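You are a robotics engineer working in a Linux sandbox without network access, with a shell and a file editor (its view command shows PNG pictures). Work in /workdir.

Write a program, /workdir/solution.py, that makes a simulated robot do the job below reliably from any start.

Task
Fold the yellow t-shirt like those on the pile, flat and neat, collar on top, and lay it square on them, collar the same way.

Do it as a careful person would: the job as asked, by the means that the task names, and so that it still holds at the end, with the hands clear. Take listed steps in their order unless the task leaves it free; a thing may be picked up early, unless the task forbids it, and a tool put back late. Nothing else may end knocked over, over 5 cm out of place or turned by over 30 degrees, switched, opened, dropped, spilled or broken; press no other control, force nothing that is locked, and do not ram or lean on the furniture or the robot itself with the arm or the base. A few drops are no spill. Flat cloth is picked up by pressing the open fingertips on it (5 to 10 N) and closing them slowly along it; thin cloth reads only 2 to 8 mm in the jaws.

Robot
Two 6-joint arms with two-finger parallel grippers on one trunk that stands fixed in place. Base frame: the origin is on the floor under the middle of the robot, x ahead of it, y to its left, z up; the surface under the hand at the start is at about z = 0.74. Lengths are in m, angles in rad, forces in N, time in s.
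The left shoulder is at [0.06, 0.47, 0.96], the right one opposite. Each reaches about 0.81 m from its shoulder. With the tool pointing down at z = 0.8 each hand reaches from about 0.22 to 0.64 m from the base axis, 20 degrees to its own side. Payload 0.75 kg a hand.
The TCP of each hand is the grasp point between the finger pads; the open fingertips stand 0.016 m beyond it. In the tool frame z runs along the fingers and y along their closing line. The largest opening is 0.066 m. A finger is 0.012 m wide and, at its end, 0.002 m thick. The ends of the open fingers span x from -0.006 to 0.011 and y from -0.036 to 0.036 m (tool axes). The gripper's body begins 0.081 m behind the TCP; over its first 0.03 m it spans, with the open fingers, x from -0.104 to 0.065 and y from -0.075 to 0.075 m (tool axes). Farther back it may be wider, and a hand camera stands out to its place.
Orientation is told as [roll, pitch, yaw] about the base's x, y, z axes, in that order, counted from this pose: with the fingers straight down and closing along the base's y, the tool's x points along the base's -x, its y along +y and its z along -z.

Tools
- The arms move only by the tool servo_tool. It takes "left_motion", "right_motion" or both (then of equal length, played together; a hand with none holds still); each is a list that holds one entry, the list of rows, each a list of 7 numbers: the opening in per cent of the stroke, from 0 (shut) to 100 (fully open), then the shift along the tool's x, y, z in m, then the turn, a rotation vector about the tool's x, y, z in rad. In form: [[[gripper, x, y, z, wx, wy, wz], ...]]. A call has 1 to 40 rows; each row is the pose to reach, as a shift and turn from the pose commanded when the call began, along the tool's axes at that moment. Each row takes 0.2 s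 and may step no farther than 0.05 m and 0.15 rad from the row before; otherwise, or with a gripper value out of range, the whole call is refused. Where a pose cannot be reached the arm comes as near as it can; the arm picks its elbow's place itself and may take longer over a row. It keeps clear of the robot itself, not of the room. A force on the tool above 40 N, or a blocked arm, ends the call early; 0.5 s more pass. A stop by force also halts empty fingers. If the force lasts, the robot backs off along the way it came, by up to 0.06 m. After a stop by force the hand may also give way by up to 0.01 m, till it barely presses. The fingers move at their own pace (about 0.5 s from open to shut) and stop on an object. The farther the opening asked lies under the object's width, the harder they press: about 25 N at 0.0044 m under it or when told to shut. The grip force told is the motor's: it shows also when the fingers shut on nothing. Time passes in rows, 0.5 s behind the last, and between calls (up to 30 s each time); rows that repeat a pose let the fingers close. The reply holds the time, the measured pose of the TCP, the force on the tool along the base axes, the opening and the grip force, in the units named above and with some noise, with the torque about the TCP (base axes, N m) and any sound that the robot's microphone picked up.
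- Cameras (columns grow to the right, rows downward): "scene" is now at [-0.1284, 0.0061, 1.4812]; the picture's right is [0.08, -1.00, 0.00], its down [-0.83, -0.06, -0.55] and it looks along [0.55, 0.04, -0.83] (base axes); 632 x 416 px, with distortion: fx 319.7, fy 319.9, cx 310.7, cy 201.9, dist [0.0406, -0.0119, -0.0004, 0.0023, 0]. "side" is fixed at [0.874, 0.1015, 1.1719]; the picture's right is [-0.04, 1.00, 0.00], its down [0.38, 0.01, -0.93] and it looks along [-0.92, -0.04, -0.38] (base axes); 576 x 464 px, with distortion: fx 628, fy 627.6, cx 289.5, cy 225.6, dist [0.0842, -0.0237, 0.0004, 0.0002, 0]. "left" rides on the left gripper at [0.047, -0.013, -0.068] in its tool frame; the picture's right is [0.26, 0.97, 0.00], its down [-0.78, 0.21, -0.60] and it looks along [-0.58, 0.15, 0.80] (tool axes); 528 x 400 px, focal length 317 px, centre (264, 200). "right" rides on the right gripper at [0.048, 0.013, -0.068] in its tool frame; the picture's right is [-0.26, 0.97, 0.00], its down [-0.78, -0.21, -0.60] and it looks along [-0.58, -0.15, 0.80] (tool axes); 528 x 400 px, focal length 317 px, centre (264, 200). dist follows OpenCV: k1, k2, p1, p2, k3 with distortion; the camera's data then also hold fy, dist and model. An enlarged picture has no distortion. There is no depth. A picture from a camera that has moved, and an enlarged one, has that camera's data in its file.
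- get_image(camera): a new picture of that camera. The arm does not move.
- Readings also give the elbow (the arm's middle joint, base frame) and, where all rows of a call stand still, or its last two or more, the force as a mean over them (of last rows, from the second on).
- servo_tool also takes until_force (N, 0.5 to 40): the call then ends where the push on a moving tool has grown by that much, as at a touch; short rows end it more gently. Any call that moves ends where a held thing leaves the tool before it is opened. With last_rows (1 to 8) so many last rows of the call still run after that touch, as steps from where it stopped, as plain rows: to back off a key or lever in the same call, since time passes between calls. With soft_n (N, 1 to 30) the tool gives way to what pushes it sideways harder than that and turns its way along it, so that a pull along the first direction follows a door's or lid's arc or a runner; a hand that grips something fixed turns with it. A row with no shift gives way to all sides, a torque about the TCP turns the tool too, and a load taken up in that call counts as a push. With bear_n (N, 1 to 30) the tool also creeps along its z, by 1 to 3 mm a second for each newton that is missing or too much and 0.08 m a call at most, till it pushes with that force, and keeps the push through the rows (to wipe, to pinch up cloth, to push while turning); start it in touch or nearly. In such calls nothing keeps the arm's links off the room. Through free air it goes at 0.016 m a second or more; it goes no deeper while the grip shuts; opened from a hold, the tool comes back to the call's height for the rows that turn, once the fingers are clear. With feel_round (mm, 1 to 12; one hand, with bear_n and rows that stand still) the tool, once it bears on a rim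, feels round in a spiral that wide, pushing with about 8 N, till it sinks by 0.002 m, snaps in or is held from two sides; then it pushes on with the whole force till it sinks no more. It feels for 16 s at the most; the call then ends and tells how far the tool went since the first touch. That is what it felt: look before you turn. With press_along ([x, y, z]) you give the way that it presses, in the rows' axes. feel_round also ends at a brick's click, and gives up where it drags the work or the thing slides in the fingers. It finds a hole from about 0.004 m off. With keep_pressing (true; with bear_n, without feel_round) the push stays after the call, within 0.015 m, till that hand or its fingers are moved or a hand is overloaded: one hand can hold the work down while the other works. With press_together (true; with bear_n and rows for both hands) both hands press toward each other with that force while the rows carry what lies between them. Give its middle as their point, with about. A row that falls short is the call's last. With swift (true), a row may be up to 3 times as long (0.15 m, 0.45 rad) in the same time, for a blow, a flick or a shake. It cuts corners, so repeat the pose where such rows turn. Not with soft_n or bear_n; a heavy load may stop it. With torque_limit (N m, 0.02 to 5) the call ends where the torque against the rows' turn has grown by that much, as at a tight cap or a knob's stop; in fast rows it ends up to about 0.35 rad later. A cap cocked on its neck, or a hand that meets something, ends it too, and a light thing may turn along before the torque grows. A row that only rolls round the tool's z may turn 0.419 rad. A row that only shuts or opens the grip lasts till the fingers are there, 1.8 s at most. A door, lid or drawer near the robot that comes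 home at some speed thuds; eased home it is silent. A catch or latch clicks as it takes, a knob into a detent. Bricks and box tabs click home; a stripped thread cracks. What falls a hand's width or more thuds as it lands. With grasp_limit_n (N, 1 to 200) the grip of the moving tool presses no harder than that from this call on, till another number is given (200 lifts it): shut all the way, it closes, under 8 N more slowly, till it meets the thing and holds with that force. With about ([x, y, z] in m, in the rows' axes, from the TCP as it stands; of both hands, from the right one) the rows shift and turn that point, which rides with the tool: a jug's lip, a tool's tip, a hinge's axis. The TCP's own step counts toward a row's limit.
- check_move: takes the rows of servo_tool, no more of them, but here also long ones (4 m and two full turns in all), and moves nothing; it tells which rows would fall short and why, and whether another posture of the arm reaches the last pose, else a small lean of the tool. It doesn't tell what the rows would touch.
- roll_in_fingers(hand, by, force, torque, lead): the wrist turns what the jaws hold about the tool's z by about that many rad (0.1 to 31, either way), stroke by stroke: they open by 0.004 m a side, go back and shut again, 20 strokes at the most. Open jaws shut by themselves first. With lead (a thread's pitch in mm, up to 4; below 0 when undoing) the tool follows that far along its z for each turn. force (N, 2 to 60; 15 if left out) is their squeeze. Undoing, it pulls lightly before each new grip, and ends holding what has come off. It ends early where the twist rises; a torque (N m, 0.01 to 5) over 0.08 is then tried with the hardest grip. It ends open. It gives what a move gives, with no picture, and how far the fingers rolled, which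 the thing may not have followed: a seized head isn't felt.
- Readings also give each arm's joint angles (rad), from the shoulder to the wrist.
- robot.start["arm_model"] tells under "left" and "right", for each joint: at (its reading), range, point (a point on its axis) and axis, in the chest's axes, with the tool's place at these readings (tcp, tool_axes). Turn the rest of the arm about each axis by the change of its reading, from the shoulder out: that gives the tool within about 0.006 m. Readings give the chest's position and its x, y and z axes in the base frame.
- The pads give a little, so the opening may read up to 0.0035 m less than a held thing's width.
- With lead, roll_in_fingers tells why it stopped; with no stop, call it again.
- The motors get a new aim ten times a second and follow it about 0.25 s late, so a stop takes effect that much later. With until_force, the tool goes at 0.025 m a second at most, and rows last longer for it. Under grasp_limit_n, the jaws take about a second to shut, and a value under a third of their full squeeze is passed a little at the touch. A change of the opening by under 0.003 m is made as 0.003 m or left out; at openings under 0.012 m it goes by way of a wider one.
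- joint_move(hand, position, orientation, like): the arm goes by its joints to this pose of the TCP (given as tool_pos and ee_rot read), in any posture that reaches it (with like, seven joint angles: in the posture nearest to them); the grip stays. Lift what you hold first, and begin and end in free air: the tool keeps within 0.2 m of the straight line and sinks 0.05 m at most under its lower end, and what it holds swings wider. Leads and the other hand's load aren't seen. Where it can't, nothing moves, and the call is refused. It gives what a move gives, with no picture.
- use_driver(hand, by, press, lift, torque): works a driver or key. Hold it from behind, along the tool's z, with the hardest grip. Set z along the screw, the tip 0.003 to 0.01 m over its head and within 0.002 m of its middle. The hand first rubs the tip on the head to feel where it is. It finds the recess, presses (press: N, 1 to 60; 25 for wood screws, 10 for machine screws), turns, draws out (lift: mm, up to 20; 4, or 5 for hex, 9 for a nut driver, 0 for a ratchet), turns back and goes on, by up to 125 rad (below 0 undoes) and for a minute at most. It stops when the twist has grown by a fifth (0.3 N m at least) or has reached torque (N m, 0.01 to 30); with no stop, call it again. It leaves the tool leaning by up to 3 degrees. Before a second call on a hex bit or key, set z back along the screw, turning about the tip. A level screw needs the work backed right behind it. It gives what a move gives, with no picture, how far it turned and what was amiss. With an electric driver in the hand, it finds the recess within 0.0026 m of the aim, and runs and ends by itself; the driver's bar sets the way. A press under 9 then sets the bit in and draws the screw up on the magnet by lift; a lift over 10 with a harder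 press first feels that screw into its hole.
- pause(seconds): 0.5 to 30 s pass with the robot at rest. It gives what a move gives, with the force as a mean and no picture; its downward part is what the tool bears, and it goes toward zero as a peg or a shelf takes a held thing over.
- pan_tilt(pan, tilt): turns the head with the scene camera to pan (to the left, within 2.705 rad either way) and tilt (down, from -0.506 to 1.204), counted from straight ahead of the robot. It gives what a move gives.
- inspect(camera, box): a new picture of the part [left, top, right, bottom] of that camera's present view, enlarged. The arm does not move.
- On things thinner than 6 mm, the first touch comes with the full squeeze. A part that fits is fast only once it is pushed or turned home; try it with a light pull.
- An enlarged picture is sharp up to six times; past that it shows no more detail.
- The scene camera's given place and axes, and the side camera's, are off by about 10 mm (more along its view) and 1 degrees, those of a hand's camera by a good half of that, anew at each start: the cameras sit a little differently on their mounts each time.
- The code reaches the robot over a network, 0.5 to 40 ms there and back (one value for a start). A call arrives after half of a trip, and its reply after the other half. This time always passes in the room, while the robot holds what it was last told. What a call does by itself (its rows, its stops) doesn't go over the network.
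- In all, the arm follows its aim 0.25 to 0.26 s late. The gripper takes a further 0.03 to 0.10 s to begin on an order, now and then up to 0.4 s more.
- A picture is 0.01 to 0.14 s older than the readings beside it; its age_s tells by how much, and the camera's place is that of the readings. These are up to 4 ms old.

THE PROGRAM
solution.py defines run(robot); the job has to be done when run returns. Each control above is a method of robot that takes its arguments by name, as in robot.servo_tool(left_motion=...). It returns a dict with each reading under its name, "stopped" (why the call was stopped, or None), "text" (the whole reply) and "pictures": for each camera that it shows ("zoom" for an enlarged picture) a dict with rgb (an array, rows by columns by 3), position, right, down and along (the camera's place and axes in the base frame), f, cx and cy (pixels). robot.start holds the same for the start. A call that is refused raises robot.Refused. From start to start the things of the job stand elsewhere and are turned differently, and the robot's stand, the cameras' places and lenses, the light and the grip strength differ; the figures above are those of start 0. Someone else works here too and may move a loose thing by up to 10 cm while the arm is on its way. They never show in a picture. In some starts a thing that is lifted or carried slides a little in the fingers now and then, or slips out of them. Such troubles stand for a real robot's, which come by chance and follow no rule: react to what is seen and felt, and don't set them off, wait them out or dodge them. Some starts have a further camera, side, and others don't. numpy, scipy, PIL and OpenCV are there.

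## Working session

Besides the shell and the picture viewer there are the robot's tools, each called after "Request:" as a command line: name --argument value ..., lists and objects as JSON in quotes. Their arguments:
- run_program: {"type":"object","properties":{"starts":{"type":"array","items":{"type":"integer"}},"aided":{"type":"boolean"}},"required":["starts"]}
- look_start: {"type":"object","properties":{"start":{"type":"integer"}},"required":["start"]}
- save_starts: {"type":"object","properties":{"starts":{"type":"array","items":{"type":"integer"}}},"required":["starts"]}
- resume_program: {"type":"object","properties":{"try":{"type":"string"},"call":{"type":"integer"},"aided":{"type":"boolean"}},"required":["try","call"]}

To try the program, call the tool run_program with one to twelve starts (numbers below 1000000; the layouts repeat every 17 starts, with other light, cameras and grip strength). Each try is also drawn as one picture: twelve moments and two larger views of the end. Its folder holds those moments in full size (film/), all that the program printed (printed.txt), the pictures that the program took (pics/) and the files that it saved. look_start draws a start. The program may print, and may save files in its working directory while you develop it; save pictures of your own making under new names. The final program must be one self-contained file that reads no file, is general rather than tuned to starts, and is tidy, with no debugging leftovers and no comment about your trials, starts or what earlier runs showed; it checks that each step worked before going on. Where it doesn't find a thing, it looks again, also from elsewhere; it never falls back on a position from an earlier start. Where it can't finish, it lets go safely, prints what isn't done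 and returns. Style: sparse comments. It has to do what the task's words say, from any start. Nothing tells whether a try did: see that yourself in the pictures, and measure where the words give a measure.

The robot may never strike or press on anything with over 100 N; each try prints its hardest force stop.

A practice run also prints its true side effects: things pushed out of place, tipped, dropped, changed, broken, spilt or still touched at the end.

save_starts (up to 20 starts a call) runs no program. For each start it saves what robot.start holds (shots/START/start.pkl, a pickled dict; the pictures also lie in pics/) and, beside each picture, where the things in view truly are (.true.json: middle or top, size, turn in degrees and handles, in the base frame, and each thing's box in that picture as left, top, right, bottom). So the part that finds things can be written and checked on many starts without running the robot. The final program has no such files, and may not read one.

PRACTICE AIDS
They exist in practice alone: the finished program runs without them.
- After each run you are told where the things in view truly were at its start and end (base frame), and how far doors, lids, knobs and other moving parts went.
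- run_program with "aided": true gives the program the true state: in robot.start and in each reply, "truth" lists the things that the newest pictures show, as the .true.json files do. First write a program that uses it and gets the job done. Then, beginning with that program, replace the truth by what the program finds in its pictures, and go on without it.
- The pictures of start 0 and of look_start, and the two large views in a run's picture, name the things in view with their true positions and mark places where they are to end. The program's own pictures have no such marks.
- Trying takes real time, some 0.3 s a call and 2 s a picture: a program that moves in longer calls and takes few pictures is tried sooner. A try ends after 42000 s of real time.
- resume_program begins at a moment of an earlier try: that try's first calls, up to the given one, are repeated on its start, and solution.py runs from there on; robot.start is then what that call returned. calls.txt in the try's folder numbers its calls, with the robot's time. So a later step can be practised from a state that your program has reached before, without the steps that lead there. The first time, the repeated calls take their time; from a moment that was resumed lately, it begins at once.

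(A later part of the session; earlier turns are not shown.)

```bash
cd /workdir/runs; for k in 0 2 3 4; do echo "=== $k"; grep -v truth 011_start$k/log.txt | cut -c1-220; done
```

```text
=== 0
calibration [1.3 1.1 1.  1.5 0.6 0.5 1.9 3.7] [ 18.   9. -16.  -4.  -0. -17.  -1.   3.   0.  -5.]
pile [ 0.50258997 -0.39407962] -14.942528837862078 [0.22109821 0.18529687]
v01_state area 0.0331
[]
whole score 0.17 yoke 0.0 [0.097 0.342] 132
hem score 0.43
sleeve score 0.55
down t=16.8 real=125  
     l [0.2863, 0.2101, 0.7599] err [ 2 -4  6] rerr 0.02 F [-0.3, -0.1, 9.5] w 0.0358 0.1
closed t=22.6 real=568  
     l [0.2884, 0.2115, 0.7592] err [ 4 -3  7] rerr 0.02 F [-2.5, 1.9, 14.4] w 0.0048 5.6
shut 2 t=23.7 real=646  
     l [0.2847, 0.2148, 0.8045] err [ 0  4 -5] rerr 0.02 F [1.5, -0.6, -5.1] w 0.0042 4.1
v02_drawn area 0.0545
length 0.413967837253952
down t=32.6 real=1172  
     r [0.3457, 0.0453, 0.7603] err [ 6  1 11] rerr 0.02 F [-1.3, -1.3, 8.5] w 0.0362 0.1
STOP t=35.1 real=1340 stopped in row 7 (right hand): the held thing left the tool; the commanded pose is now the measured one 
     l [0.4617, 0.4181, 0.7754] err [ 2 -2  5] rerr 0.01 F [-2.3, 0.5, 0.7] w 0.0042 4.1
     r [0.3427, 0.0387, 0.7916] err [0 0 0] rerr 0.00 F [-2.0, -2.4, 0.3] w 0.0 19.7
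setback a move was stopped
v03_state area 0.0555
[]
whole score 0.24 yoke 0.0 [0.091 0.205] 179
hem score 0.68
sleeve score 0.67
down t=42.6 real=1511  
     l [0.3557, 0.0427, 0.7601] err [ 8 -3 15] rerr 0.03 F [0.5, 0.2, 14.3] w 0.0358 0.4
shut 0 t=49.3 real=1880  
     l [0.3516, 0.0484, 0.8011] err [ 0  3 -9] rerr 0.02 F [1.0, -1.0, -4.0] w 0.0032 22.8
v04_drawn area 0.0473
length 0.3774593210738126
v05_state area 0.0491
['drawn']
whole score 0.26 yoke 0.0 [0.071 0.206] -178
hem score 0.73
sleeve score 0.72
down t=61.2 real=2258  
     l [0.3746, 0.0659, 0.7606] err [ 6 -5 16] rerr 0.02 F [-0.4, 0.4, 10.2] w 0.0362 0.1
closed t=66.9 real=2583  
     l [0.3786, 0.0642, 0.7607] err [10 -7 18] rerr 0.04 F [-0.7, 1.1, 11.7] w 0.007 5.2
shut 2 t=68.3 real=2650  
     l [0.3724, 0.0734, 0.8034] err [ 1  6 -7] rerr 0.02 F [1.4, -1.1, -3.8] w 0.0035 25.2
v06_drawn area 0.0546
length 0.37665226814134395
v07_state area 0.0578
['drawn', 'drawn']
whole score 0.27 yoke 0.82 [0.343 0.294] 159
hem score 0.58
sleeve score 0.76
down t=80.6 real=3011  
     l [0.4806, 0.1033, 0.758] err [ 7  0 12] rerr 0.02 F [0.2, -1.5, 4.6] w 0.0368 0.2
shut 1 t=82.6 real=3098  
     l [0.4786, 0.1064, 0.798] err [ -1   3 -10] rerr 0.02 F [1.4, -0.5, -3.8] w 0.0022 24.9
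v08_drawn area 0.0618
length 0.43401401104998344
down t=92.0 real=3465  
     r [0.3734, 0.0195, 0.7588] err [ 0  6 12] rerr 0.02 F [0.1, 2.9, 10.0] w 0.0346 1.1
closed t=97.7 real=3732  
     r [0.3728, 0.0224, 0.7588] err [ 0  9 17] rerr 0.03 F [2.0, 4.4, 12.9] w 0.0077 4.9
shut 2 t=99.1 real=3799  
     r [0.37, 0.0153, 0.7962] err [ -2  -3 -13] rerr 0.02 F [3.5, 5.4, -4.2] w 0.0035 25.0
   span 0.419 got 0.413
   span 0.454 got 0.440
   span 0.489 got 0.461
v09_held
v10_state area 0.0642
['drawn', 'drawn', 'ends']
whole score 0.23 yoke 0.0 [0.658 0.007] 3
hem score 0.67
sleeve score 0.76
down t=112.2 real=4130  
     l [0.437, -0.085, 0.7638] err [10 -1 18] rerr 0.02 F [-4.9, 9.4, 9.1] w 0.0358 0.0
     r [0.2625, -0.1809, 0.7594] err [4 4 9] rerr 0.02 F [-1.2, -1.0, 10.4] w 0.0365 0.4
shut 0 t=118.8 real=4439  
     l [0.4312, -0.0819, 0.8047] err [-1  2 -9] rerr 0.02 F [3.5, -8.4, -3.8] w 0.0022 25.2
     r [0.2585, -0.1853, 0.8048] err [-3 -3 -5] rerr 0.01 F [0.6, 0.7, -4.6] w 0.0035 25.1
   span 0.211 got 0.211
   span 0.246 got 0.231
   span 0.281 got 0.246
v11_held
v12_state area 0.1006
['drawn', 'drawn', 'ends', 'pair']
whole score 0.33 yoke 0.79 [ 0.432 -0.176] -84
FAILED the shirt would not lie flat
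v13_failed area 0.1006
=== 2
calibration [ 2.6  0.4  1.2  0.3  1.8  0.9 31.7] [ -5.   9.  15.  -9. -24.  -2.  -1.  -3.   1.   2.]
pile [ 0.42814321 -0.35471726] 21.72677005051064 [0.21976683 0.18308385]
v01_state area 0.0334
[]
whole score 0.16 yoke 0.0 [0.295 0.322] 106
hem score 0.41
sleeve score 0.52
down t=17.0 real=161  
     l [0.505, -0.0337, 0.7669] err [ 7 -4 16] rerr 0.03 F [-5.8, 6.5, 10.5] w 0.0366 0.0
shut 1 t=19.4 real=363  
     l [0.4951, -0.0295, 0.7972] err [ -5   1 -20] rerr 0.04 F [0.9, -2.0, -3.7] w 0.005 24.4
v02_drawn area 0.0378
length 0.259416613876348
v03_state area 0.0421
['drawn']
whole score 0.21 yoke 0.57 [0.487 0.231] -25
hem score 0.47
sleeve score 0.58
down t=32.3 real=1035  
     l [0.4334, 0.1678, 0.759] err [ 3 -6 10] rerr 0.02 F [0.1, -0.1, 15.5] w 0.0357 2.0
shut 0 t=38.4 real=1413  
     l [0.4268, 0.1723, 0.7972] err [ -4   1 -12] rerr 0.02 F [1.5, -1.0, -3.9] w 0.0034 8.3
v04_drawn area 0.0552
length 0.4298765222530843
down t=47.5 real=1865  
     r [0.2982, 0.0335, 0.7611] err [ 2  5 12] rerr 0.02 F [-3.6, -6.3, 10.6] w 0.0338 0.0
closed t=53.2 real=2186  
     r [0.2971, 0.0358, 0.76] err [ 0  7 13] rerr 0.02 F [-1.6, 0.4, 10.7] w 0.0056 3.9
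shut 2 t=54.1 real=2237  
     r [0.2952, 0.0247, 0.7957] err [ -2  -5 -15] rerr 0.03 F [1.0, 1.3, -4.0] w 0.0053 2.9
   span 0.418 got 0.420
   span 0.453 got 0.445
   span 0.488 got 0.475
   span 0.523 got 0.498
v05_held
v06_state area 0.0977
['drawn', 'ends']
whole score 0.51 yoke 0.72 [ 0.486 -0.121] -33
hem score 0.61
sleeve score 0.99
down t=67.2 real=2654  
     l [0.5244, 0.1292, 0.759] err [ 1 -2  9] rerr 0.02 F [-3.6, 2.5, 8.8] w 0.0357 0.1
     r [0.2763, -0.2568, 0.7592] err [6 5 6] rerr 0.02 F [1.2, 0.7, 7.2] w 0.036 0.1
closed t=72.9 real=2977  
     l [0.5269, 0.1281, 0.759] err [ 3 -4 14] rerr 0.02 F [-2.1, 2.1, 12.9] w 0.004 6.2
     r [0.2756, -0.2553, 0.7584] err [5 6 7] rerr 0.02 F [-1.5, -0.7, 14.4] w 0.0062 4.6
shut 2 t=73.9 real=3029  
     l [0.5183, 0.1338, 0.7917] err [ -5   2 -17] rerr 0.03 F [1.9, 0.3, -4.3] w 0.0037 5.8
     r [0.2721, -0.2596, 0.8065] err [-3 -1 -3] rerr 0.01 F [-0.4, 0.3, -5.8] w 0.0056 2.9
   span 0.458 got 0.453
   span 0.493 got 0.484
   span 0.528 got 0.506
v07_held
v08_state area 0.1030
['drawn', 'ends', 'pair']
whole score 0.53 yoke 0.0 [ 0.136 -0.044] -176
hem score 0.99
sleeve score 0.79
hem holds {'left': (array([0.532, 0.132]), np.float64(-1.5707963267948943)), 'right': (array([ 0.536, -0.162]), np.float64(1.5707963267948988))}
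down t=86.8 real=3396  
     l [0.5329, 0.1347, 0.7591] err [-2 -5 10] rerr 0.01 F [-1.8, 0.5, 8.4] w 0.0298 0.5
     r [0.5353, -0.1609, 0.7594] err [ 1  7 10] rerr 0.02 F [1.1, 0.5, 8.2] w 0.0301 0.4
shut 1 t=88.7 real=3479  
     l [0.5297, 0.1368, 0.791] err [ -3   1 -18] rerr 0.03 F [2.2, -1.8, -4.0] w 0.0028 24.2
     r [0.5306, -0.1643, 0.7919] err [ -4   0 -17] rerr 0.03 F [-0.3, 1.4, -3.7] w 0.0015 24.0
   span 0.296 got 0.294
print share 0.0
v09_hem
laid t=95.0 real=3731  
     l [0.659, 0.1531, 0.7638] err [-3 -3  2] rerr 0.02 F [-5.3, 2.8, 2.7] w 0.0028 23.5
     r [0.657, -0.1535, 0.761] err [-3  1 -1] rerr 0.02 F [-11.4, -6.0, 3.4] w 0.0015 23.7
v10_state area 0.1375
['drawn', 'ends', 'pair', 'hem']
whole score 0.76 yoke 1.0 [0.262 0.001] 180
   profile left [np.float64(0.163), np.float64(0.191), np.float64(0.201), np.float64(0.201), np.float64(0.159), np.float64(0.157), np.float64(0.157), np.float64(0.158)]
   profile right [np.float64(0.175), np.float64(0.187), np.float64(0.197), np.float64(0.193), np.float64(0.155), np.float64(0.155), np.float64(0.157), np.float64(0.158)]
flaps {'left': ((array([0.482, 0.152]), np.float64(-1.5736098989400058)), array([0.4817149 , 0.05066882])), 'right': ((array([ 0.482, -0.146]), np.float64(1.5679827546497873)), array([ 0.48226072, -0.05333431]))}
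down t=101.9 real=3833  
     l [0.4839, 0.1542, 0.7588] err [ 1 -2  9] rerr 0.01 F [-1.4, 1.6, 9.0] w 0.0291 1.3
     r [0.4816, -0.1471, 0.7596] err [ 3  8 10] rerr 0.02 F [1.5, 1.9, 10.6] w 0.0291 0.8
shut 0 t=107.9 real=4093  
     l [0.4794, 0.1565, 0.7596] err [ -3   1 -13] rerr 0.02 F [5.8, -4.2, -4.3] w 0.0031 24.5
     r [0.4776, -0.1504, 0.7629] err [ -3  -2 -11] rerr 0.02 F [-0.9, -0.2, -2.8] w 0.0028 5.8
   set down left off [ 9. -3.] z 0.7868
   set down right off [ 2. -2.] z 0.7688
v11_sides area 0.0964
   profile left [np.float64(0.097), np.float64(0.135), np.float64(0.151), np.float64(0.151), np.float64(0.125), np.float64(0.111), np.float64(0.138), np.float64(0.152)]
   profile right [np.float64(0.131), np.float64(0.159), np.float64(0.161), np.float64(0.149), np.float64(0.115), np.float64(0.115), np.float64(0.121), np.float64(0.122)]
flaps {'left': ((array([0.636, 0.14 ]), np.float64(-1.2536098989400057)), array([0.63577998, 0.06180205])), 'right': ((array([ 0.376, -0.152]), np.float64(1.5679827546497873)), array([ 0.37629616, -0.04673793]))}
down t=126.9 real=4614  
     l [0.6356, 0.1489, 0.7631] err [ 1 -3  9] rerr 0.01 F [-9.5, 5.2, 8.8] w 0.0298 0.0
     r [0.3759, -0.151, 0.76] err [ 2  7 11] rerr 0.02 F [-0.5, -0.4, 13.6] w 0.0301 0.6
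shut 1 t=128.8 real=4670  
     l [0.6321, 0.1507, 0.7637] err [ -2  -1 -13] rerr 0.02 F [1.5, -0.8, -0.5] w 0.0031 11.6
     r [0.3724, -0.1568, 0.766] err [-2 -2 -8] rerr 0.02 F [1.2, 1.6, -3.9] w 0.004 23.7
   set down left off [ 0. -1.] z 0.7679
   set down right off [-0. -1.] z 0.7692
v12_sides area 0.0801
   profile left [np.float64(0.097), np.float64(0.135), np.float64(0.153), np.float64(0.151), np.float64(0.125), np.float64(0.087), np.float64(0.085), np.float64(0.07)]
   profile right [np.float64(0.075), np.float64(0.081), np.float64(0.085), np.float64(0.091), np.float64(0.111), np.float64(0.121), np.float64(0.123), np.float64(0.124)]
flaps {'left': ((array([0.404, 0.144]), np.float64(-1.5736098989400058)), array([0.40376115, 0.05910761])), 'right': ((array([ 0.608, -0.114]), np.float64(1.4079827546497876)), array([ 0.60809841, -0.07902149]))}
down t=143.5 real=4940  
     l [0.4045, 0.1451, 0.7591] err [ 2 -2  9] rerr 0.02 F [-4.6, 5.9, 10.0] w 0.0288 0.6
     r [0.6075, -0.1197, 0.7682] err [ 4  8 16] rerr 0.02 F [-0.4, -0.7, 11.0] w 0.0301 0.4
shut 0 t=149.6 real=5095  
     l [0.4002, 0.1489, 0.7619] err [ -5   1 -11] rerr 0.02 F [1.0, -1.5, -5.9] w 0.0031 23.8
     r [0.6024, -0.1222, 0.7713] err [ -3   2 -11] rerr 0.02 F [-2.6, -0.7, -1.5] w 0.0028 3.3
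   set down left off [0. 1.] z 0.769
   set down right off [-0.  0.] z 0.7654
v13_sides area 0.0676
half -0.08582779553938041 {'left': array([0.34843909, 0.0800269 ]), 'right': array([ 0.34798889, -0.07998309])}
down t=163.2 real=5347  
     l [0.289, 0.0495, 0.7594] err [ 1 -6  9] rerr 0.01 F [-0.9, 0.4, 8.1] w 0.0301 0.1
shut 1 t=165.0 real=5386  
     l [0.2869, 0.0546, 0.7739] err [ -2   3 -10] rerr 0.02 F [1.4, -2.8, -4.1] w 0.0034 3.3
down t=170.2 real=5499  
     r [0.2788, -0.0453, 0.7604] err [4 2 8] rerr 0.01 F [0.2, 0.0, 9.0] w 0.0291 0.0
closed t=172.1 real=5550  
     r [0.2806, -0.0441, 0.7602] err [ 6  3 10] rerr 0.02 F [-0.6, -2.7, 10.6] w 0.004 24.0
shut 2 t=172.9 real=5569  
     r [0.2771, -0.0485, 0.777] err [ 0 -2 -8] rerr 0.02 F [-0.1, 1.7, -4.5] w 0.0037 23.5
v14_raised
v15_raised area 0.0370
hem end -0.3654495741095453 goal [ 0.63177461 -0.02211472] from [0.2805928  0.00189639]
   set down left off [ 1. -1.] z 0.7809
   set down right off [1. 4.] z 0.7844
landed t=180.1 real=5742  
     l [0.6306, 0.0388, 0.7809] err [ 0 -3  4] rerr 0.01 F [1.5, -0.8, 2.4] w 0.0022 23.9
     r [0.6252, -0.0785, 0.7844] err [-1  5  5] rerr 0.01 F [-0.3, 0.7, 2.9] w 0.0034 23.9
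v16_landed
v17_bundle area 0.0439
bundle [ 0.579 -0.018] 3 [0.256 0.21 ] on pile [0.27  0.253] -20
v18_bundle
clasp down t=185.4 real=5874  
     r [0.5221, -0.1316, 0.7869] err [10  9 23] rerr 0.04 F [-11.4, -10.3, 22.0] w 0.0595 0.0
   above nominal {'right': np.float64(0.0111)}
STOP t=186.4 real=5897 stopped in row 3 (right hand): the force on the tool passed its limit at 43 N (the readings are from after the stop); the commanded pose is now the measured one 
     l [0.6203, 0.06, 0.7917] err [ 4 -9  2] rerr 0.03 F [-6.7, 4.1, 0.4] w 0.0301 0.0
     r [0.5235, -0.131, 0.7878] err [0 0 0] rerr 0.00 F [0.5, -0.4, 2.5] w 0.0614 0.1
FAILED a move was stopped
v19_failed area 0.0451
=== 3
calibration [ 2.   6.4  0.3  1.2  2.   1.4  0.8 51.9] [ 0.  4. 15. -9.  6.  1. -0. -1.  0.  1.]
pile [ 0.4695898  -0.31817629] 14.27831871380992 [0.21966511 0.18228152]
v01_state area 0.0328
[]
whole score 0.17 yoke 0.0 [0.134 0.234] 137
hem score 0.45
sleeve score 0.57
down t=17.3 real=133  
     l [0.3331, 0.1273, 0.7592] err [7 0 7] rerr 0.02 F [-0.2, 0.2, 8.8] w 0.0353 0.4
closed t=19.1 real=259  
     l [0.3341, 0.1277, 0.7593] err [ 8  0 10] rerr 0.02 F [-2.4, 4.6, 12.5] w 0.0032 26.8
shut 2 t=20.0 real=330  
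     l [0.3298, 0.1323, 0.7984] err [  0   5 -11] rerr 0.03 F [-0.5, -1.0, -4.8] w 0.0032 26.6
v02_drawn area 0.0644
length 0.4220122729572938
down t=29.0 real=858  
     r [0.3807, 0.0207, 0.7567] err [-1  3  8] rerr 0.01 F [4.8, 6.7, 5.1] w 0.0349 0.0
shut 1 t=31.4 real=1007  
     r [0.3795, 0.0155, 0.7896] err [ -2  -5 -17] rerr 0.03 F [0.1, 0.5, -3.9] w 0.0022 28.8
   span 0.411 got 0.413
   span 0.446 got 0.435
   span 0.481 got 0.460
v03_held
v04_state area 0.1008
['ends']
whole score 0.48 yoke 0.82 [0.498 0.175] 34
hem score 0.65
sleeve score 0.97
down t=44.8 real=1469  
     l [0.2944, 0.2785, 0.7582] err [ 5 -2  4] rerr 0.01 F [0.4, -0.1, 6.7] w 0.0364 0.3
     r [0.5385, -0.0734, 0.7651] err [-4  3 12] rerr 0.01 F [-14.8, -12.0, 14.1] w 0.0378 3.7
closed t=50.5 real=1785  
     l [0.2953, 0.2772, 0.758] err [ 6 -4  7] rerr 0.02 F [-1.5, 1.0, 16.4] w 0.0079 4.1
     r [0.5404, -0.072, 0.7652] err [-2  4  5] rerr 0.01 F [-4.5, -3.3, 3.7] w 0.0029 29.0
shut 2 t=52.0 real=1865  
     l [0.2918, 0.2814, 0.8047] err [ 0  2 -4] rerr 0.01 F [-0.5, 0.0, -5.5] w 0.004 25.5
     r [0.5365, -0.0777, 0.7978] err [ -3  -2 -17] rerr 0.03 F [3.6, 3.9, -3.6] w 0.0029 29.4
   span 0.439 got 0.439
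   span 0.474 got 0.467
   span 0.509 got 0.487
v05_held
v06_state area 0.0901
['ends', 'pair']
whole score 0.42 yoke 0.0 [0.078 0.018] -179
hem score 0.98
sleeve score 0.79
hem holds {'left': (array([0.476, 0.162]), np.float64(-1.5383401955658744)), 'right': (array([ 0.484, -0.126]), np.float64(1.6032524580239182))}
down t=64.7 real=2265  
     l [0.479, 0.163, 0.7588] err [7 1 8] rerr 0.01 F [-1.1, 1.3, 8.0] w 0.0302 0.7
     r [0.4849, -0.1279, 0.7555] err [2 3 7] rerr 0.01 F [1.7, 2.5, 4.0] w 0.0292 0.4
shut 0 t=66.3 real=2336  
     l [0.4739, 0.1655, 0.7942] err [ -2   2 -15] rerr 0.02 F [1.2, -0.8, -3.7] w 0.0014 29.3
     r [0.4785, -0.1307, 0.7904] err [ -5  -4 -16] rerr 0.03 F [0.3, 0.2, -3.9] w 0.0022 29.1
   span 0.295 got 0.291
print share 0.0
v07_hem
laid t=72.9 real=2572  
     l [0.6583, 0.1537, 0.762] err [-3  1  0] rerr 0.02 F [-11.4, 4.9, 2.1] w 0.0014 29.5
     r [0.6557, -0.1489, 0.7605] err [-5  3 -1] rerr 0.02 F [-13.2, -6.6, 2.9] w 0.0022 29.5
v08_state area 0.1403
['ends', 'pair', 'hem']
whole score 0.76 yoke 1.0 [ 0.263 -0.012] -179
   profile left [np.float64(0.181), np.float64(0.194), np.float64(0.197), np.float64(0.197), np.float64(0.164), np.float64(0.16), np.float64(0.159), np.float64(0.155)]
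   profile right [np.float64(0.173), np.float64(0.198), np.float64(0.197), np.float64(0.19), np.float64(0.158), np.float64(0.158), np.float64(0.16), np.float64(0.163)]
flaps {'left': ((array([0.48 , 0.148]), np.float64(-1.5479640092676483)), array([0.48249066, 0.03893411])), 'right': ((array([ 0.486, -0.156]), np.float64(1.5936286443221448)), array([ 0.48378497, -0.05900412]))}
down t=80.8 real=2674  
     l [0.4813, 0.1498, 0.7589] err [ 5 -1  5] rerr 0.01 F [-0.3, 0.3, 7.1] w 0.0288 0.8
     r [0.4866, -0.1563, 0.7559] err [-1  5  9] rerr 0.01 F [0.0, 0.6, 7.0] w 0.0292 0.0
shut 1 t=83.1 real=2778  
     l [0.4769, 0.1517, 0.7604] err [ -3   2 -13] rerr 0.02 F [-0.2, -0.5, -3.2] w 0.0022 12.2
     r [0.4817, -0.1589, 0.7572] err [ -4  -2 -13] rerr 0.03 F [1.0, 1.0, -3.6] w 0.0036 17.3
   set down left off [8. 2.] z 0.7767
   set down right off [1. 1.] z 0.7715
v09_sides area 0.0961
   profile left [np.float64(0.105), np.float64(0.15), np.float64(0.163), np.float64(0.159), np.float64(0.119), np.float64(0.114), np.float64(0.116), np.float64(0.116)]
   profile right [np.float64(0.119), np.float64(0.146), np.float64(0.161), np.float64(0.151), np.float64(0.111), np.float64(0.105), np.float64(0.142), np.float64(0.149)]
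flaps {'left': ((array([0.392, 0.146]), np.float64(-1.5479640092676483)), array([0.3944911 , 0.03691493])), 'right': ((array([ 0.398, -0.16 ]), np.float64(1.5936286443221448)), array([ 0.39569411, -0.05902538]))}
down t=102.9 real=3446  
     l [0.3952, 0.1457, 0.7585] err [ 5 -3  8] rerr 0.01 F [-0.9, 0.4, 11.6] w 0.0295 1.0
     r [0.3996, -0.1584, 0.7558] err [2 6 4] rerr 0.02 F [0.1, 1.5, 3.9] w 0.0302 0.1
shut 1 t=104.7 real=3528  
     l [0.3917, 0.1489, 0.7649] err [ 0  2 -8] rerr 0.01 F [5.4, -4.7, -4.3] w 0.0043 9.2
     r [0.3954, -0.1613, 0.7622] err [-3  0 -8] rerr 0.01 F [3.8, 3.6, -4.1] w 0.0036 29.1
   set down left off [11.  3.] z 0.7785
   set down right off [ 0. -0.] z 0.7689
v10_sides area 0.0764
   profile left [np.float64(0.059), np.float64(0.08), np.float64(0.093), np.float64(0.102), np.float64(0.11), np.float64(0.114), np.float64(0.116), np.float64(0.116)]
   profile right [np.float64(0.081), np.float64(0.084), np.float64(0.087), np.float64(0.086), np.float64(0.082), np.float64(0.105), np.float64(0.142), np.float64(0.151)]
flaps {'left': ((array([0.594, 0.102]), np.float64(-1.4679640092676483)), array([0.59461543, 0.07505053])), 'right': ((array([ 0.632, -0.142]), np.float64(1.3536286443221446)), array([ 0.63027186, -0.06632481]))}
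down t=119.3 real=3981  
     l [0.5951, 0.1109, 0.7622] err [5 1 8] rerr 0.01 F [-7.0, 4.0, 8.5] w 0.0288 0.7
     r [0.6293, -0.1498, 0.7562] err [0 7 5] rerr 0.01 F [-1.2, 0.3, 2.7] w 0.0317 0.0
LOST t=120.9 real=4036  
     l [0.5978, 0.1092, 0.7619] err [ 8 -1 11] rerr 0.02 F [1.5, 0.7, 9.3] w 0.0032 29.0
     r [0.6302, -0.1505, 0.7496] err [1 7 5] rerr 0.01 F [2.0, 0.8, 1.5] w 0.0 21.9
setback the cloth slipped
v11_sides area 0.0771
half -0.09112115435993631 {'left': array([0.35226514, 0.06982336]), 'right': array([ 0.35601147, -0.0942281 ])}
clasp down t=127.7 real=4110  
     l [0.3552, 0.0916, 0.774] err [ 5  4 10] rerr 0.02 F [-10.9, 16.5, 22.4] w 0.049 0.1
     r [0.3548, -0.1132, 0.768] err [-2  1  4] rerr 0.01 F [-7.0, -6.1, 9.7] w 0.0508 0.1
   above nominal {'left': np.float64(0.0029), 'right': np.float64(-0.0031)}
STOP t=128.7 real=4114 stopped in row 3 (left hand): the force on the tool passed its limit at 40 N (the readings are from after the stop); the commanded pose is now the measured one 
     l [0.361, 0.0863, 0.7743] err [0 0 0] rerr 0.00 F [0.8, -0.6, 1.6] w 0.0497 0.0
     r [0.3641, -0.1002, 0.768] err [0 0 0] rerr 0.00 F [3.8, 3.8, 0.8] w 0.0504 0.1
FAILED a move was stopped
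v12_failed area 0.0771
=== 4
calibration [0.9 0.6 1.1 0.3 1.  0.8] [-4. 10. -2. 17.  2. -7. -0. -0.  1. -0.]
pile [ 0.40977461 -0.39452807] 14.851276508940757 [0.21965456 0.18435753]
v01_state area 0.0324
[]
whole score 0.16 yoke 0.0 [0.14  0.298] 116
hem score 0.42
sleeve score 0.55
down t=16.9 real=130  
     l [0.2844, 0.1222, 0.7596] err [ 3 -5  8] rerr 0.02 F [-0.3, 0.5, 11.1] w 0.0342 0.6
closed t=18.6 real=260  
     l [0.2868, 0.1231, 0.7592] err [ 6 -4 10] rerr 0.02 F [-1.4, 2.5, 12.8] w 0.0034 32.7
shut 2 t=19.6 real=333  
     l [0.2814, 0.1288, 0.7999] err [ -1   4 -10] rerr 0.02 F [-0.1, 0.7, -5.6] w 0.0034 33.2
v02_drawn area 0.0524
length 0.4015820206736755
down t=29.0 real=931  
     r [0.3407, 0.0525, 0.7596] err [ 3  5 11] rerr 0.02 F [-1.2, -2.0, 7.4] w 0.0361 0.0
shut 1 t=31.5 real=1152  
     r [0.3395, 0.0444, 0.7918] err [  1  -5 -18] rerr 0.03 F [0.8, 0.5, -4.0] w 0.0036 33.3
   span 0.391 got 0.390
   span 0.426 got 0.419
   span 0.461 got 0.443
   span 0.496 got 0.465
v03_held
v04_state area 0.0998
['ends']
whole score 0.43 yoke 0.85 [0.493 0.156] 35
hem score 0.66
sleeve score 0.97
down t=45.5 real=1755  
     l [0.3374, 0.2568, 0.7597] err [ 4 -4  7] rerr 0.02 F [0.6, 0.7, 13.0] w 0.0364 1.1
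     r [0.5353, -0.092, 0.7616] err [ 3  6 12] rerr 0.02 F [-7.6, -7.6, 9.0] w 0.0354 0.1
shut 0 t=52.1 real=2109  
     l [0.3317, 0.2603, 0.8027] err [-5  2 -7] rerr 0.02 F [-0.3, -0.1, -4.8] w 0.0035 28.3
     r [0.5291, -0.0975, 0.7939] err [ -4  -3 -18] rerr 0.04 F [-1.0, 0.9, -4.4] w 0.0032 33.1
   span 0.414 got 0.411
   span 0.449 got 0.436
   span 0.484 got 0.454
v05_held
v06_state area 0.1030
['ends', 'pair']
whole score 0.51 yoke 0.0 [0.135 0.046] 174
hem score 0.99
sleeve score 0.8
hem holds {'left': (array([0.548, 0.14 ]), np.float64(-1.6685232341536134)), 'right': (array([ 0.52 , -0.146]), np.float64(1.4730694194361797))}
down t=65.9 real=2507  
     l [0.5504, 0.1405, 0.7595] err [4 0 9] rerr 0.01 F [2.1, -1.4, 8.8] w 0.0295 0.7
     r [0.5189, -0.1441, 0.7576] err [3 6 9] rerr 0.01 F [1.9, 3.4, 6.6] w 0.0302 0.8
closed t=67.0 real=2560  
     l [0.5515, 0.1382, 0.7585] err [ 6 -3 12] rerr 0.02 F [3.1, -1.9, 11.3] w 0.0018 33.5
     r [0.5188, -0.1419, 0.7575] err [ 3  8 15] rerr 0.02 F [-2.4, -0.7, 13.8] w 0.0027 33.3
shut 2 t=68.0 real=2597  
     l [0.5429, 0.1435, 0.7904] err [ -6   2 -19] rerr 0.03 F [0.7, -0.4, -3.7] w 0.0017 33.4
     r [0.5146, -0.1458, 0.7912] err [ -5   0 -16] rerr 0.03 F [0.3, 0.1, -3.6] w 0.0027 32.8
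   span 0.290 got 0.287
   span 0.300 got 0.295
print share 0.0
v07_hem
laid t=75.7 real=2922  
     l [0.6581, 0.152, 0.7603] err [-3 -2 -2] rerr 0.02 F [-11.7, 6.1, 3.7] w 0.0017 33.3
     r [0.6587, -0.1488, 0.7647] err [-1  4  3] rerr 0.01 F [-9.7, -4.4, 3.5] w 0.0027 33.1
v08_state area 0.1386
['ends', 'pair', 'hem']
whole score 0.73 yoke 0.99 [0.264 0.001] 179
   profile left [np.float64(0.185), np.float64(0.194), np.float64(0.198), np.float64(0.198), np.float64(0.159), np.float64(0.157), np.float64(0.156), np.float64(0.154)]
   profile right [np.float64(0.167), np.float64(0.2), np.float64(0.2), np.float64(0.196), np.float64(0.157), np.float64(0.159), np.float64(0.16), np.float64(0.16)]
flaps {'left': ((array([0.484, 0.15 ]), np.float64(-1.58006096168328)), array([0.48306415, 0.04898945])), 'right': ((array([ 0.482, -0.15 ]), np.float64(1.5615316919065134)), array([ 0.48289862, -0.05300774]))}
down t=82.6 real=3029  
     l [0.4849, 0.1485, 0.7591] err [ 1 -6  8] rerr 0.01 F [-0.7, -0.6, 7.7] w 0.03 0.3
     r [0.4819, -0.1493, 0.7585] err [3 4 8] rerr 0.01 F [-2.4, -2.3, 5.1] w 0.0286 0.1
shut 0 t=83.9 real=3094  
     l [0.4803, 0.1526, 0.7593] err [ -4   2 -14] rerr 0.02 F [1.5, -0.6, -3.1] w 0.0029 32.4
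     r [0.4783, -0.152, 0.7621] err [ -3  -2 -10] rerr 0.02 F [-2.5, -1.7, -2.9] w 0.0015 32.6
   set down left off [ 7. -3.] z 0.7828
   set down right off [3. 1.] z 0.772
v09_sides area 0.0960
   profile left [np.float64(0.101), np.float64(0.144), np.float64(0.16), np.float64(0.154), np.float64(0.131), np.float64(0.1), np.float64(0.116), np.float64(0.119)]
   profile right [np.float64(0.119), np.float64(0.154), np.float64(0.18), np.float64(0.186), np.float64(0.125), np.float64(0.104), np.float64(0.136), np.float64(0.152)]
flaps {'left': ((array([0.404, 0.15 ]), np.float64(-1.5800609616832801)), array([0.40307788, 0.05047171])), 'right': ((array([ 0.42 , -0.174]), np.float64(1.5615316919065132)), array([ 0.42135394, -0.02786311]))}
down t=103.3 real=3704  
     l [0.4055, 0.1488, 0.7593] err [ 3 -4  9] rerr 0.01 F [-0.6, 0.9, 9.8] w 0.0302 0.7
     r [0.4212, -0.1739, 0.7577] err [3 5 9] rerr 0.01 F [0.5, 1.4, 4.6] w 0.0304 0.1
shut 1 t=105.1 real=3790  
     l [0.4004, 0.1518, 0.7629] err [ -4   1 -10] rerr 0.02 F [2.1, -1.3, -4.6] w 0.0031 33.1
     r [0.4148, -0.1774, 0.7602] err [ -4  -4 -12] rerr 0.03 F [-0.7, -0.7, -4.1] w 0.0041 8.3
   set down left off [2. 2.] z 0.7686
   set down right off [ 1. -2.] z 0.7678
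v10_sides area 0.0750
   profile left [np.float64(0.069), np.float64(0.074), np.float64(0.078), np.float64(0.081), np.float64(0.091), np.float64(0.1), np.float64(0.114), np.float64(0.119)]
   profile right [np.float64(0.089), np.float64(0.098), np.float64(0.102), np.float64(0.102), np.float64(0.099), np.float64(0.106), np.float64(0.136), np.float64(0.151)]
flaps {'left': ((array([0.628, 0.106]), np.float64(-1.2600609616832799)), array([0.62773278, 0.07715782])), 'right': ((array([ 0.638, -0.14 ]), np.float64(1.2415316919065127)), array([ 0.63868656, -0.06589642]))}
down t=120.5 real=4200  
     l [0.6272, 0.1142, 0.7627] err [ 2 -1 10] rerr 0.02 F [-10.3, 5.3, 9.2] w 0.0302 0.7
     r [0.6347, -0.1459, 0.7606] err [-1  3  5] rerr 0.01 F [-12.3, -5.4, 5.4] w 0.0291 0.0
shut 1 t=122.2 real=4247  
     l [0.6237, 0.114, 0.7629] err [ -2  -2 -14] rerr 0.01 F [13.8, -6.4, -3.9] w 0.0021 11.2
     r [0.6326, -0.1459, 0.7608] err [ -2   2 -14] rerr 0.02 F [14.9, 6.3, -4.1] w 0.0022 33.3
   set down left off [ 2. -0.] z 0.7672
   set down right off [3. 2.] z 0.7657
v11_sides area 0.0701
half -0.07457684872155221 {'left': array([0.33903886, 0.07408302]), 'right': array([ 0.33744526, -0.09792074])}
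clasp down t=139.2 real=4576  
     l [0.3515, 0.0864, 0.777] err [ 28 -12  29] rerr 0.09 F [-3.3, 9.3, 18.7] w 0.0498 0.1
     r [0.3356, -0.1152, 0.7683] err [-3  0 -1] rerr 0.01 F [-5.4, -5.0, 8.7] w 0.0503 0.1
   above nominal {'left': np.float64(0.0059), 'right': np.float64(-0.0028)}
STOP t=140.3 real=4581 stopped in row 3 (left hand): the force on the tool passed its limit at 40 N (the readings are from after the stop); the commanded pose is now the measured one 
     l [0.3553, 0.0826, 0.7774] err [0 0 0] rerr 0.00 F [2.3, -1.8, -0.3] w 0.0511 0.2
     r [0.3444, -0.1032, 0.7683] err [0 0 0] rerr 0.00 F [3.0, 2.7, -0.1] w 0.05 0.0
FAILED a move was stopped
v12_failed area 0.0701
```

```bash
cd /workdir/dev; cat seq.py big.py; ls ../runs/011_start2
```

```text
"""seq.py RUN starts... : one row per start with the saved views, truth and grasp marks drawn in."""
from util import *
import re
exec(open('/workdir/dev/see.py').read())
def tile(f,w=250,box=((0.76,0.58),(0.18,-0.26))):
    if f.endswith('.jpg'):
        im=cv2.imread(f)[0:330,130:500]
    else:
        im=cv2.imread(f); J=json.load(open(f[:-8]+'.json')); T=J['truth']
        if T:
            for p,c,t in zip(T['own_corners']+[T['neck']],[(255,0,0),(255,0,0),(0,0,255),(0,0,255),(255,0,255)],'HHSSN'):
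                q=tuple(to_px(p[:2]).astype(int)); cv2.circle(im,q,3,c,-1); cv2.putText(im,t,(q[0]+4,q[1]-4),0,.6,c,2)
        for m in J['marks']: cv2.drawMarker(im,tuple(to_px(m[:2]).astype(int)),(255,255,255),1,12,2)
        (a,b),(c,d)=to_px(box).astype(int); im=im[b:d,a:c]
    h=int(w*0.7); s=min(w/im.shape[1],h/im.shape[0]); im=cv2.resize(im,None,fx=s,fy=s,interpolation=cv2.INTER_AREA)
    o=np.zeros((h+1,w+1,3),np.uint8); o[:im.shape[0],:im.shape[1]]=im
    cv2.putText(o,re.search(r'start(\d+)',f).group(1)+' '+os.path.basename(f).replace('_raw','')[1:-4],(2,12),0,.42,(255,255,255),1)
    return o
if __name__=='__main__':
    run=sys.argv[1]; pat=sys.argv[2]; w=int(sys.argv[3]); rows=[]
    for k in sys.argv[4:]:
        fs=sorted(glob.glob(f'/workdir/runs/{run}_start{k}/v*_raw.png')+glob.glob(f'/workdir/runs/{run}_start{k}/v*.jpg'))
        rows.append([tile(f,w) for f in fs if re.search(pat,os.path.basename(f))])
    n=min(max(map(len,rows)),1900//w); ims=[]
    for r in rows: ims+=r+[rows[0][0]*0]*(-len(r)%n)
    sheet(ims,n,'/workdir/dev/s.png')
"""big.py RUN regex cols w starts...: crops around the cloth."""
from util import *
import re
exec(open('/workdir/dev/see.py').read())
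def tile(f,w,span=0.54):
    if f.endswith('.jpg'):
        im=cv2.imread(f); m=opened(colours(im[:,:,::-1].astype(np.float32))[1],2); m=biggest(m); q=np.argwhere(m)
        c=(q.min(0)+q.max(0))//2 if len(q) else (200,300); r=int(max(75,np.ptp(q,axis=0).max()*0.7)) if len(q) else 200
        im=cv2.getRectSubPix(im,(2*r,2*r),(float(c[1]),float(c[0])))
    else:
        im=cv2.imread(f); J=json.load(open(f[:-8]+'.json')); T=J['truth']
        m=biggest(opened(colours(im[:,:,::-1].astype(np.float32))[1],2)); q=np.argwhere(m); c=(q.min(0)+q.max(0))//2; r=int(max(80,np.ptp(q,axis=0).max()*0.56))
        for gx in np.arange(0.2,0.9,0.05):
            for gy in np.arange(-0.7,0.7,0.05): im[tuple(np.round(to_px((gx,gy))).astype(int)[::-1])]=255
        if T:
            for p,k in zip(T['own_corners']+[T['neck']],[(255,0,0),(255,0,0),(0,0,255),(0,0,255),(255,0,255)]): cv2.circle(im,tuple(np.round(to_px(p[:2])).astype(int)),1,k,-1)
        for p in J['marks']: cv2.drawMarker(im,tuple(to_px(p[:2]).astype(int)),(255,255,255),1,6,1)
        im=cv2.getRectSubPix(im,(2*r,2*r),(float(c[1]),float(c[0])))
    o=cv2.resize(im,(w,w),interpolation=cv2.INTER_CUBIC)
    cv2.putText(o,re.search(r'(\d+)_start(\d+)',f).expand(r'\1/\2 ')+os.path.basename(f).replace('_raw','')[1:-4],(2,14),0,.5,(255,255,255),1)
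    return o
if __name__=='__main__':
    run,pat,cols,w=sys.argv[1],sys.argv[2],int(sys.argv[3]),int(sys.argv[4]); ims=[]
    for k in sys.argv[5:] or sorted({int(d.split('start')[1]) for d in glob.glob(f'/workdir/runs/{run}_start*')}):
        fs=sorted(glob.glob(f'/workdir/runs/{run}_start{k}/v*_raw.png')+glob.glob(f'/workdir/runs/{run}_start{k}/[vw]*.jpg'),key=lambda f:os.path.basename(f)[1:])
        ims+=[tile(f,w) for f in fs if re.search(pat,os.path.basename(f))]
    sheet(ims,cols,'/workdir/dev/s.png')
calls.txt
film
film.png
log.txt
pics
printed.txt
solution.py
v01_state.json
v01_state_raw.png
v02_drawn.json
v02_drawn_raw.png
v03_state.json
v03_state_raw.png
v04_drawn.json
v04_drawn_raw.png
v05_held.jpg
v06_state.json
v06_state_raw.png
v07_held.jpg
v08_state.json
v08_state_raw.png
v09_hem.jpg
v10_state.json
v10_state_raw.png
v11_sides.json
v11_sides_raw.png
v12_sides.json
v12_sides_raw.png
v13_sides.json
v13_sides_raw.png
v14_raised.jpg
v15_raised.json
v15_raised_raw.png
v16_landed.jpg
v17_bundle.json
v17_bundle_raw.png
v18_bundle.jpg
v19_failed.json
v19_failed_raw.png
w05_held.jpg
w07_held.jpg
w09_hem.jpg
w14_raised.jpg
w16_landed.jpg
w18_bundle.jpg
```

```bash
cd /workdir/dev; python3 seq.py 011 'state' 230 0 2 3 4 5 6 7 9 10 11 13 16
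```

```text
(no output)
```

View /workdir/dev/s.png

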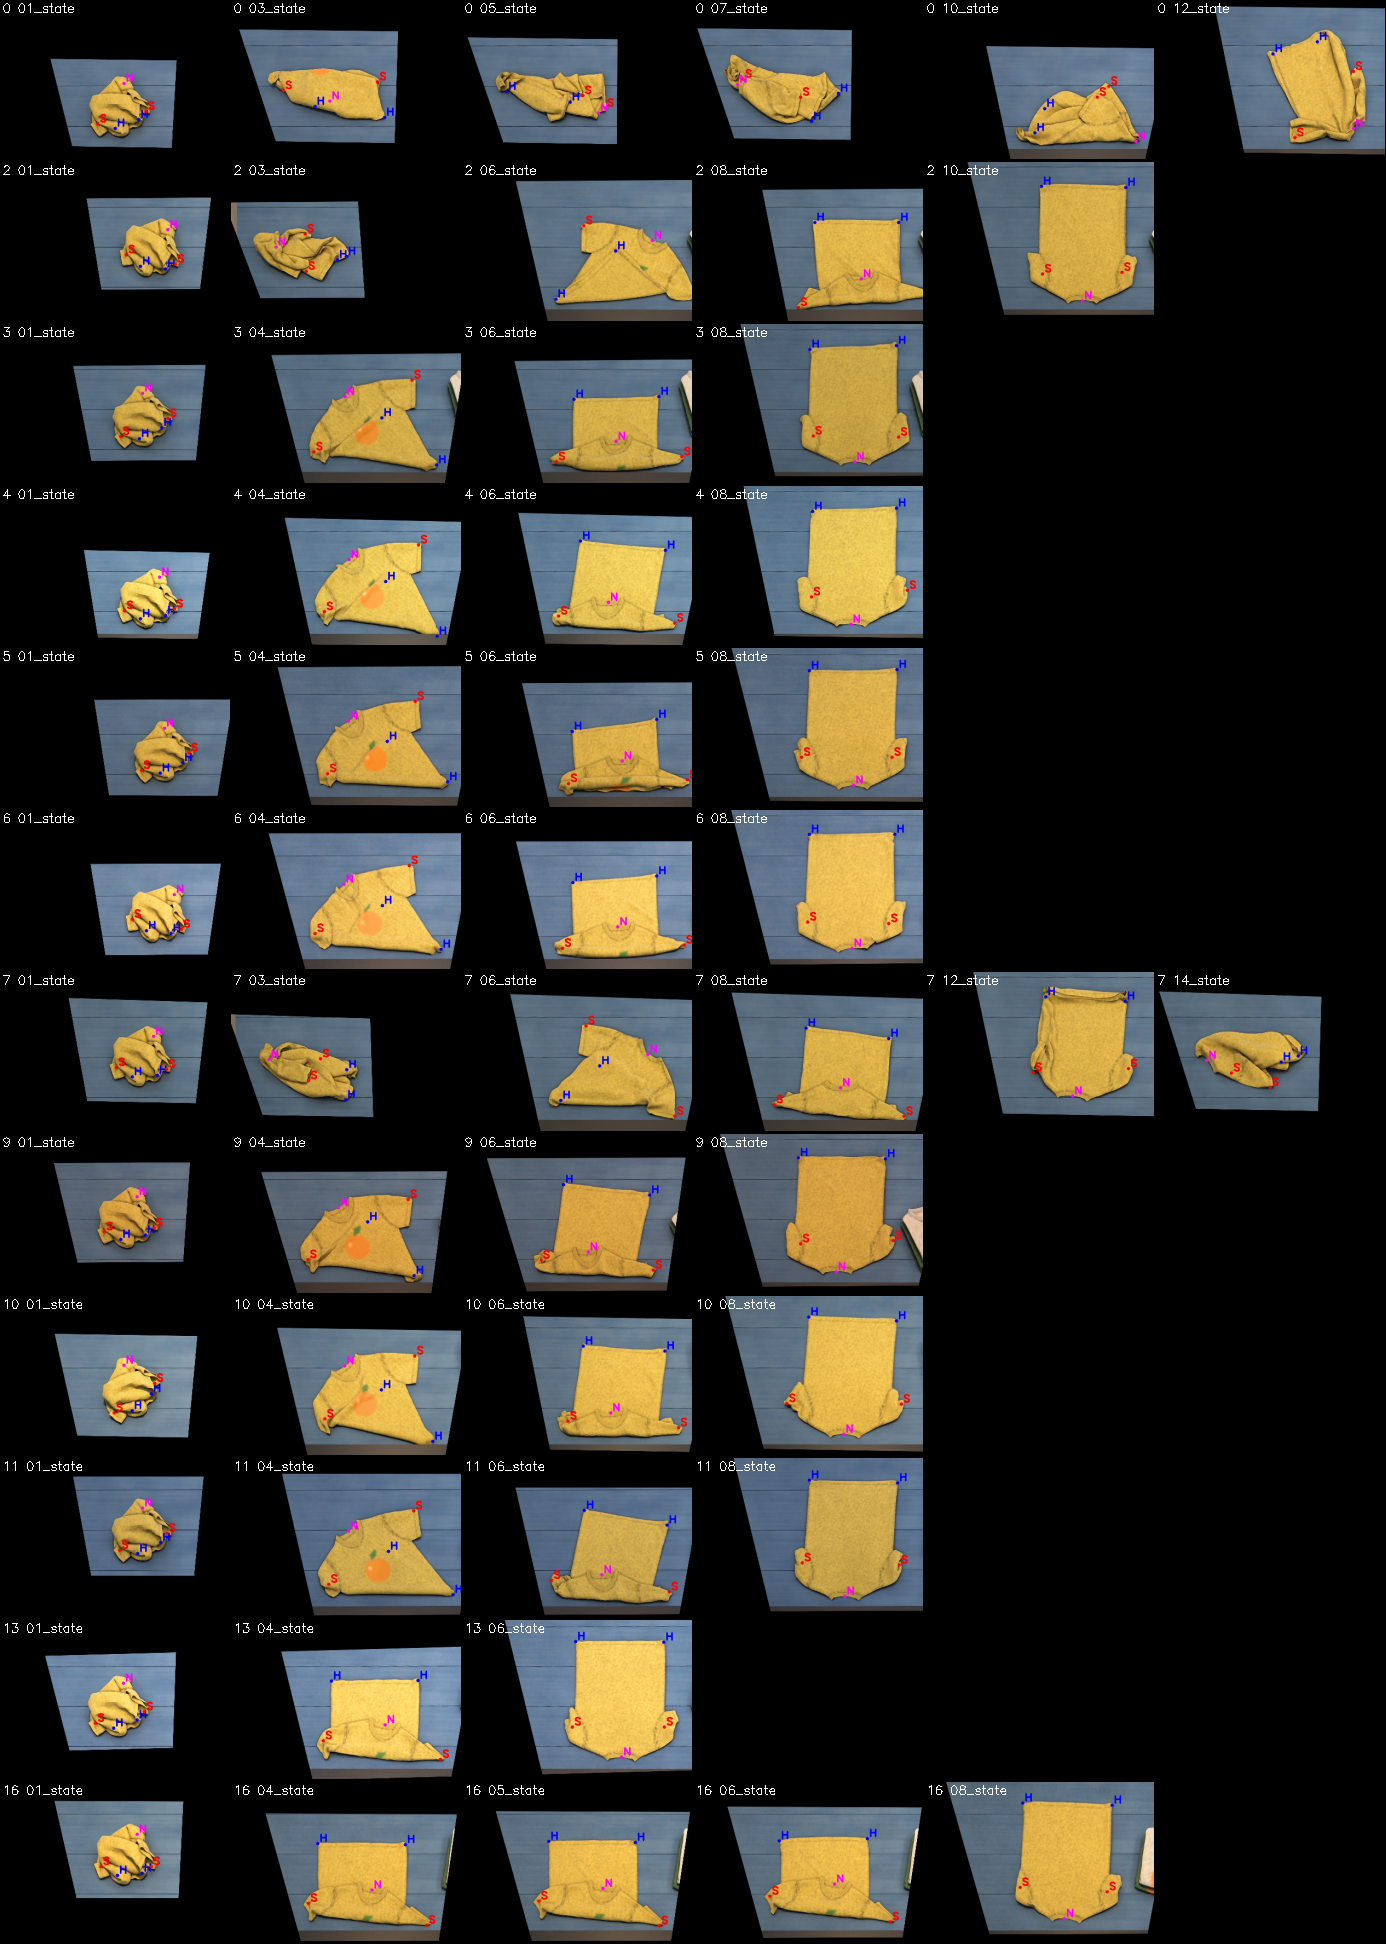

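```bash
cd /workdir/dev; python3 big.py 011 '(08_state|10_state|sides)' 5 380 2 3 4 5 6
```

```text
(no output)
```

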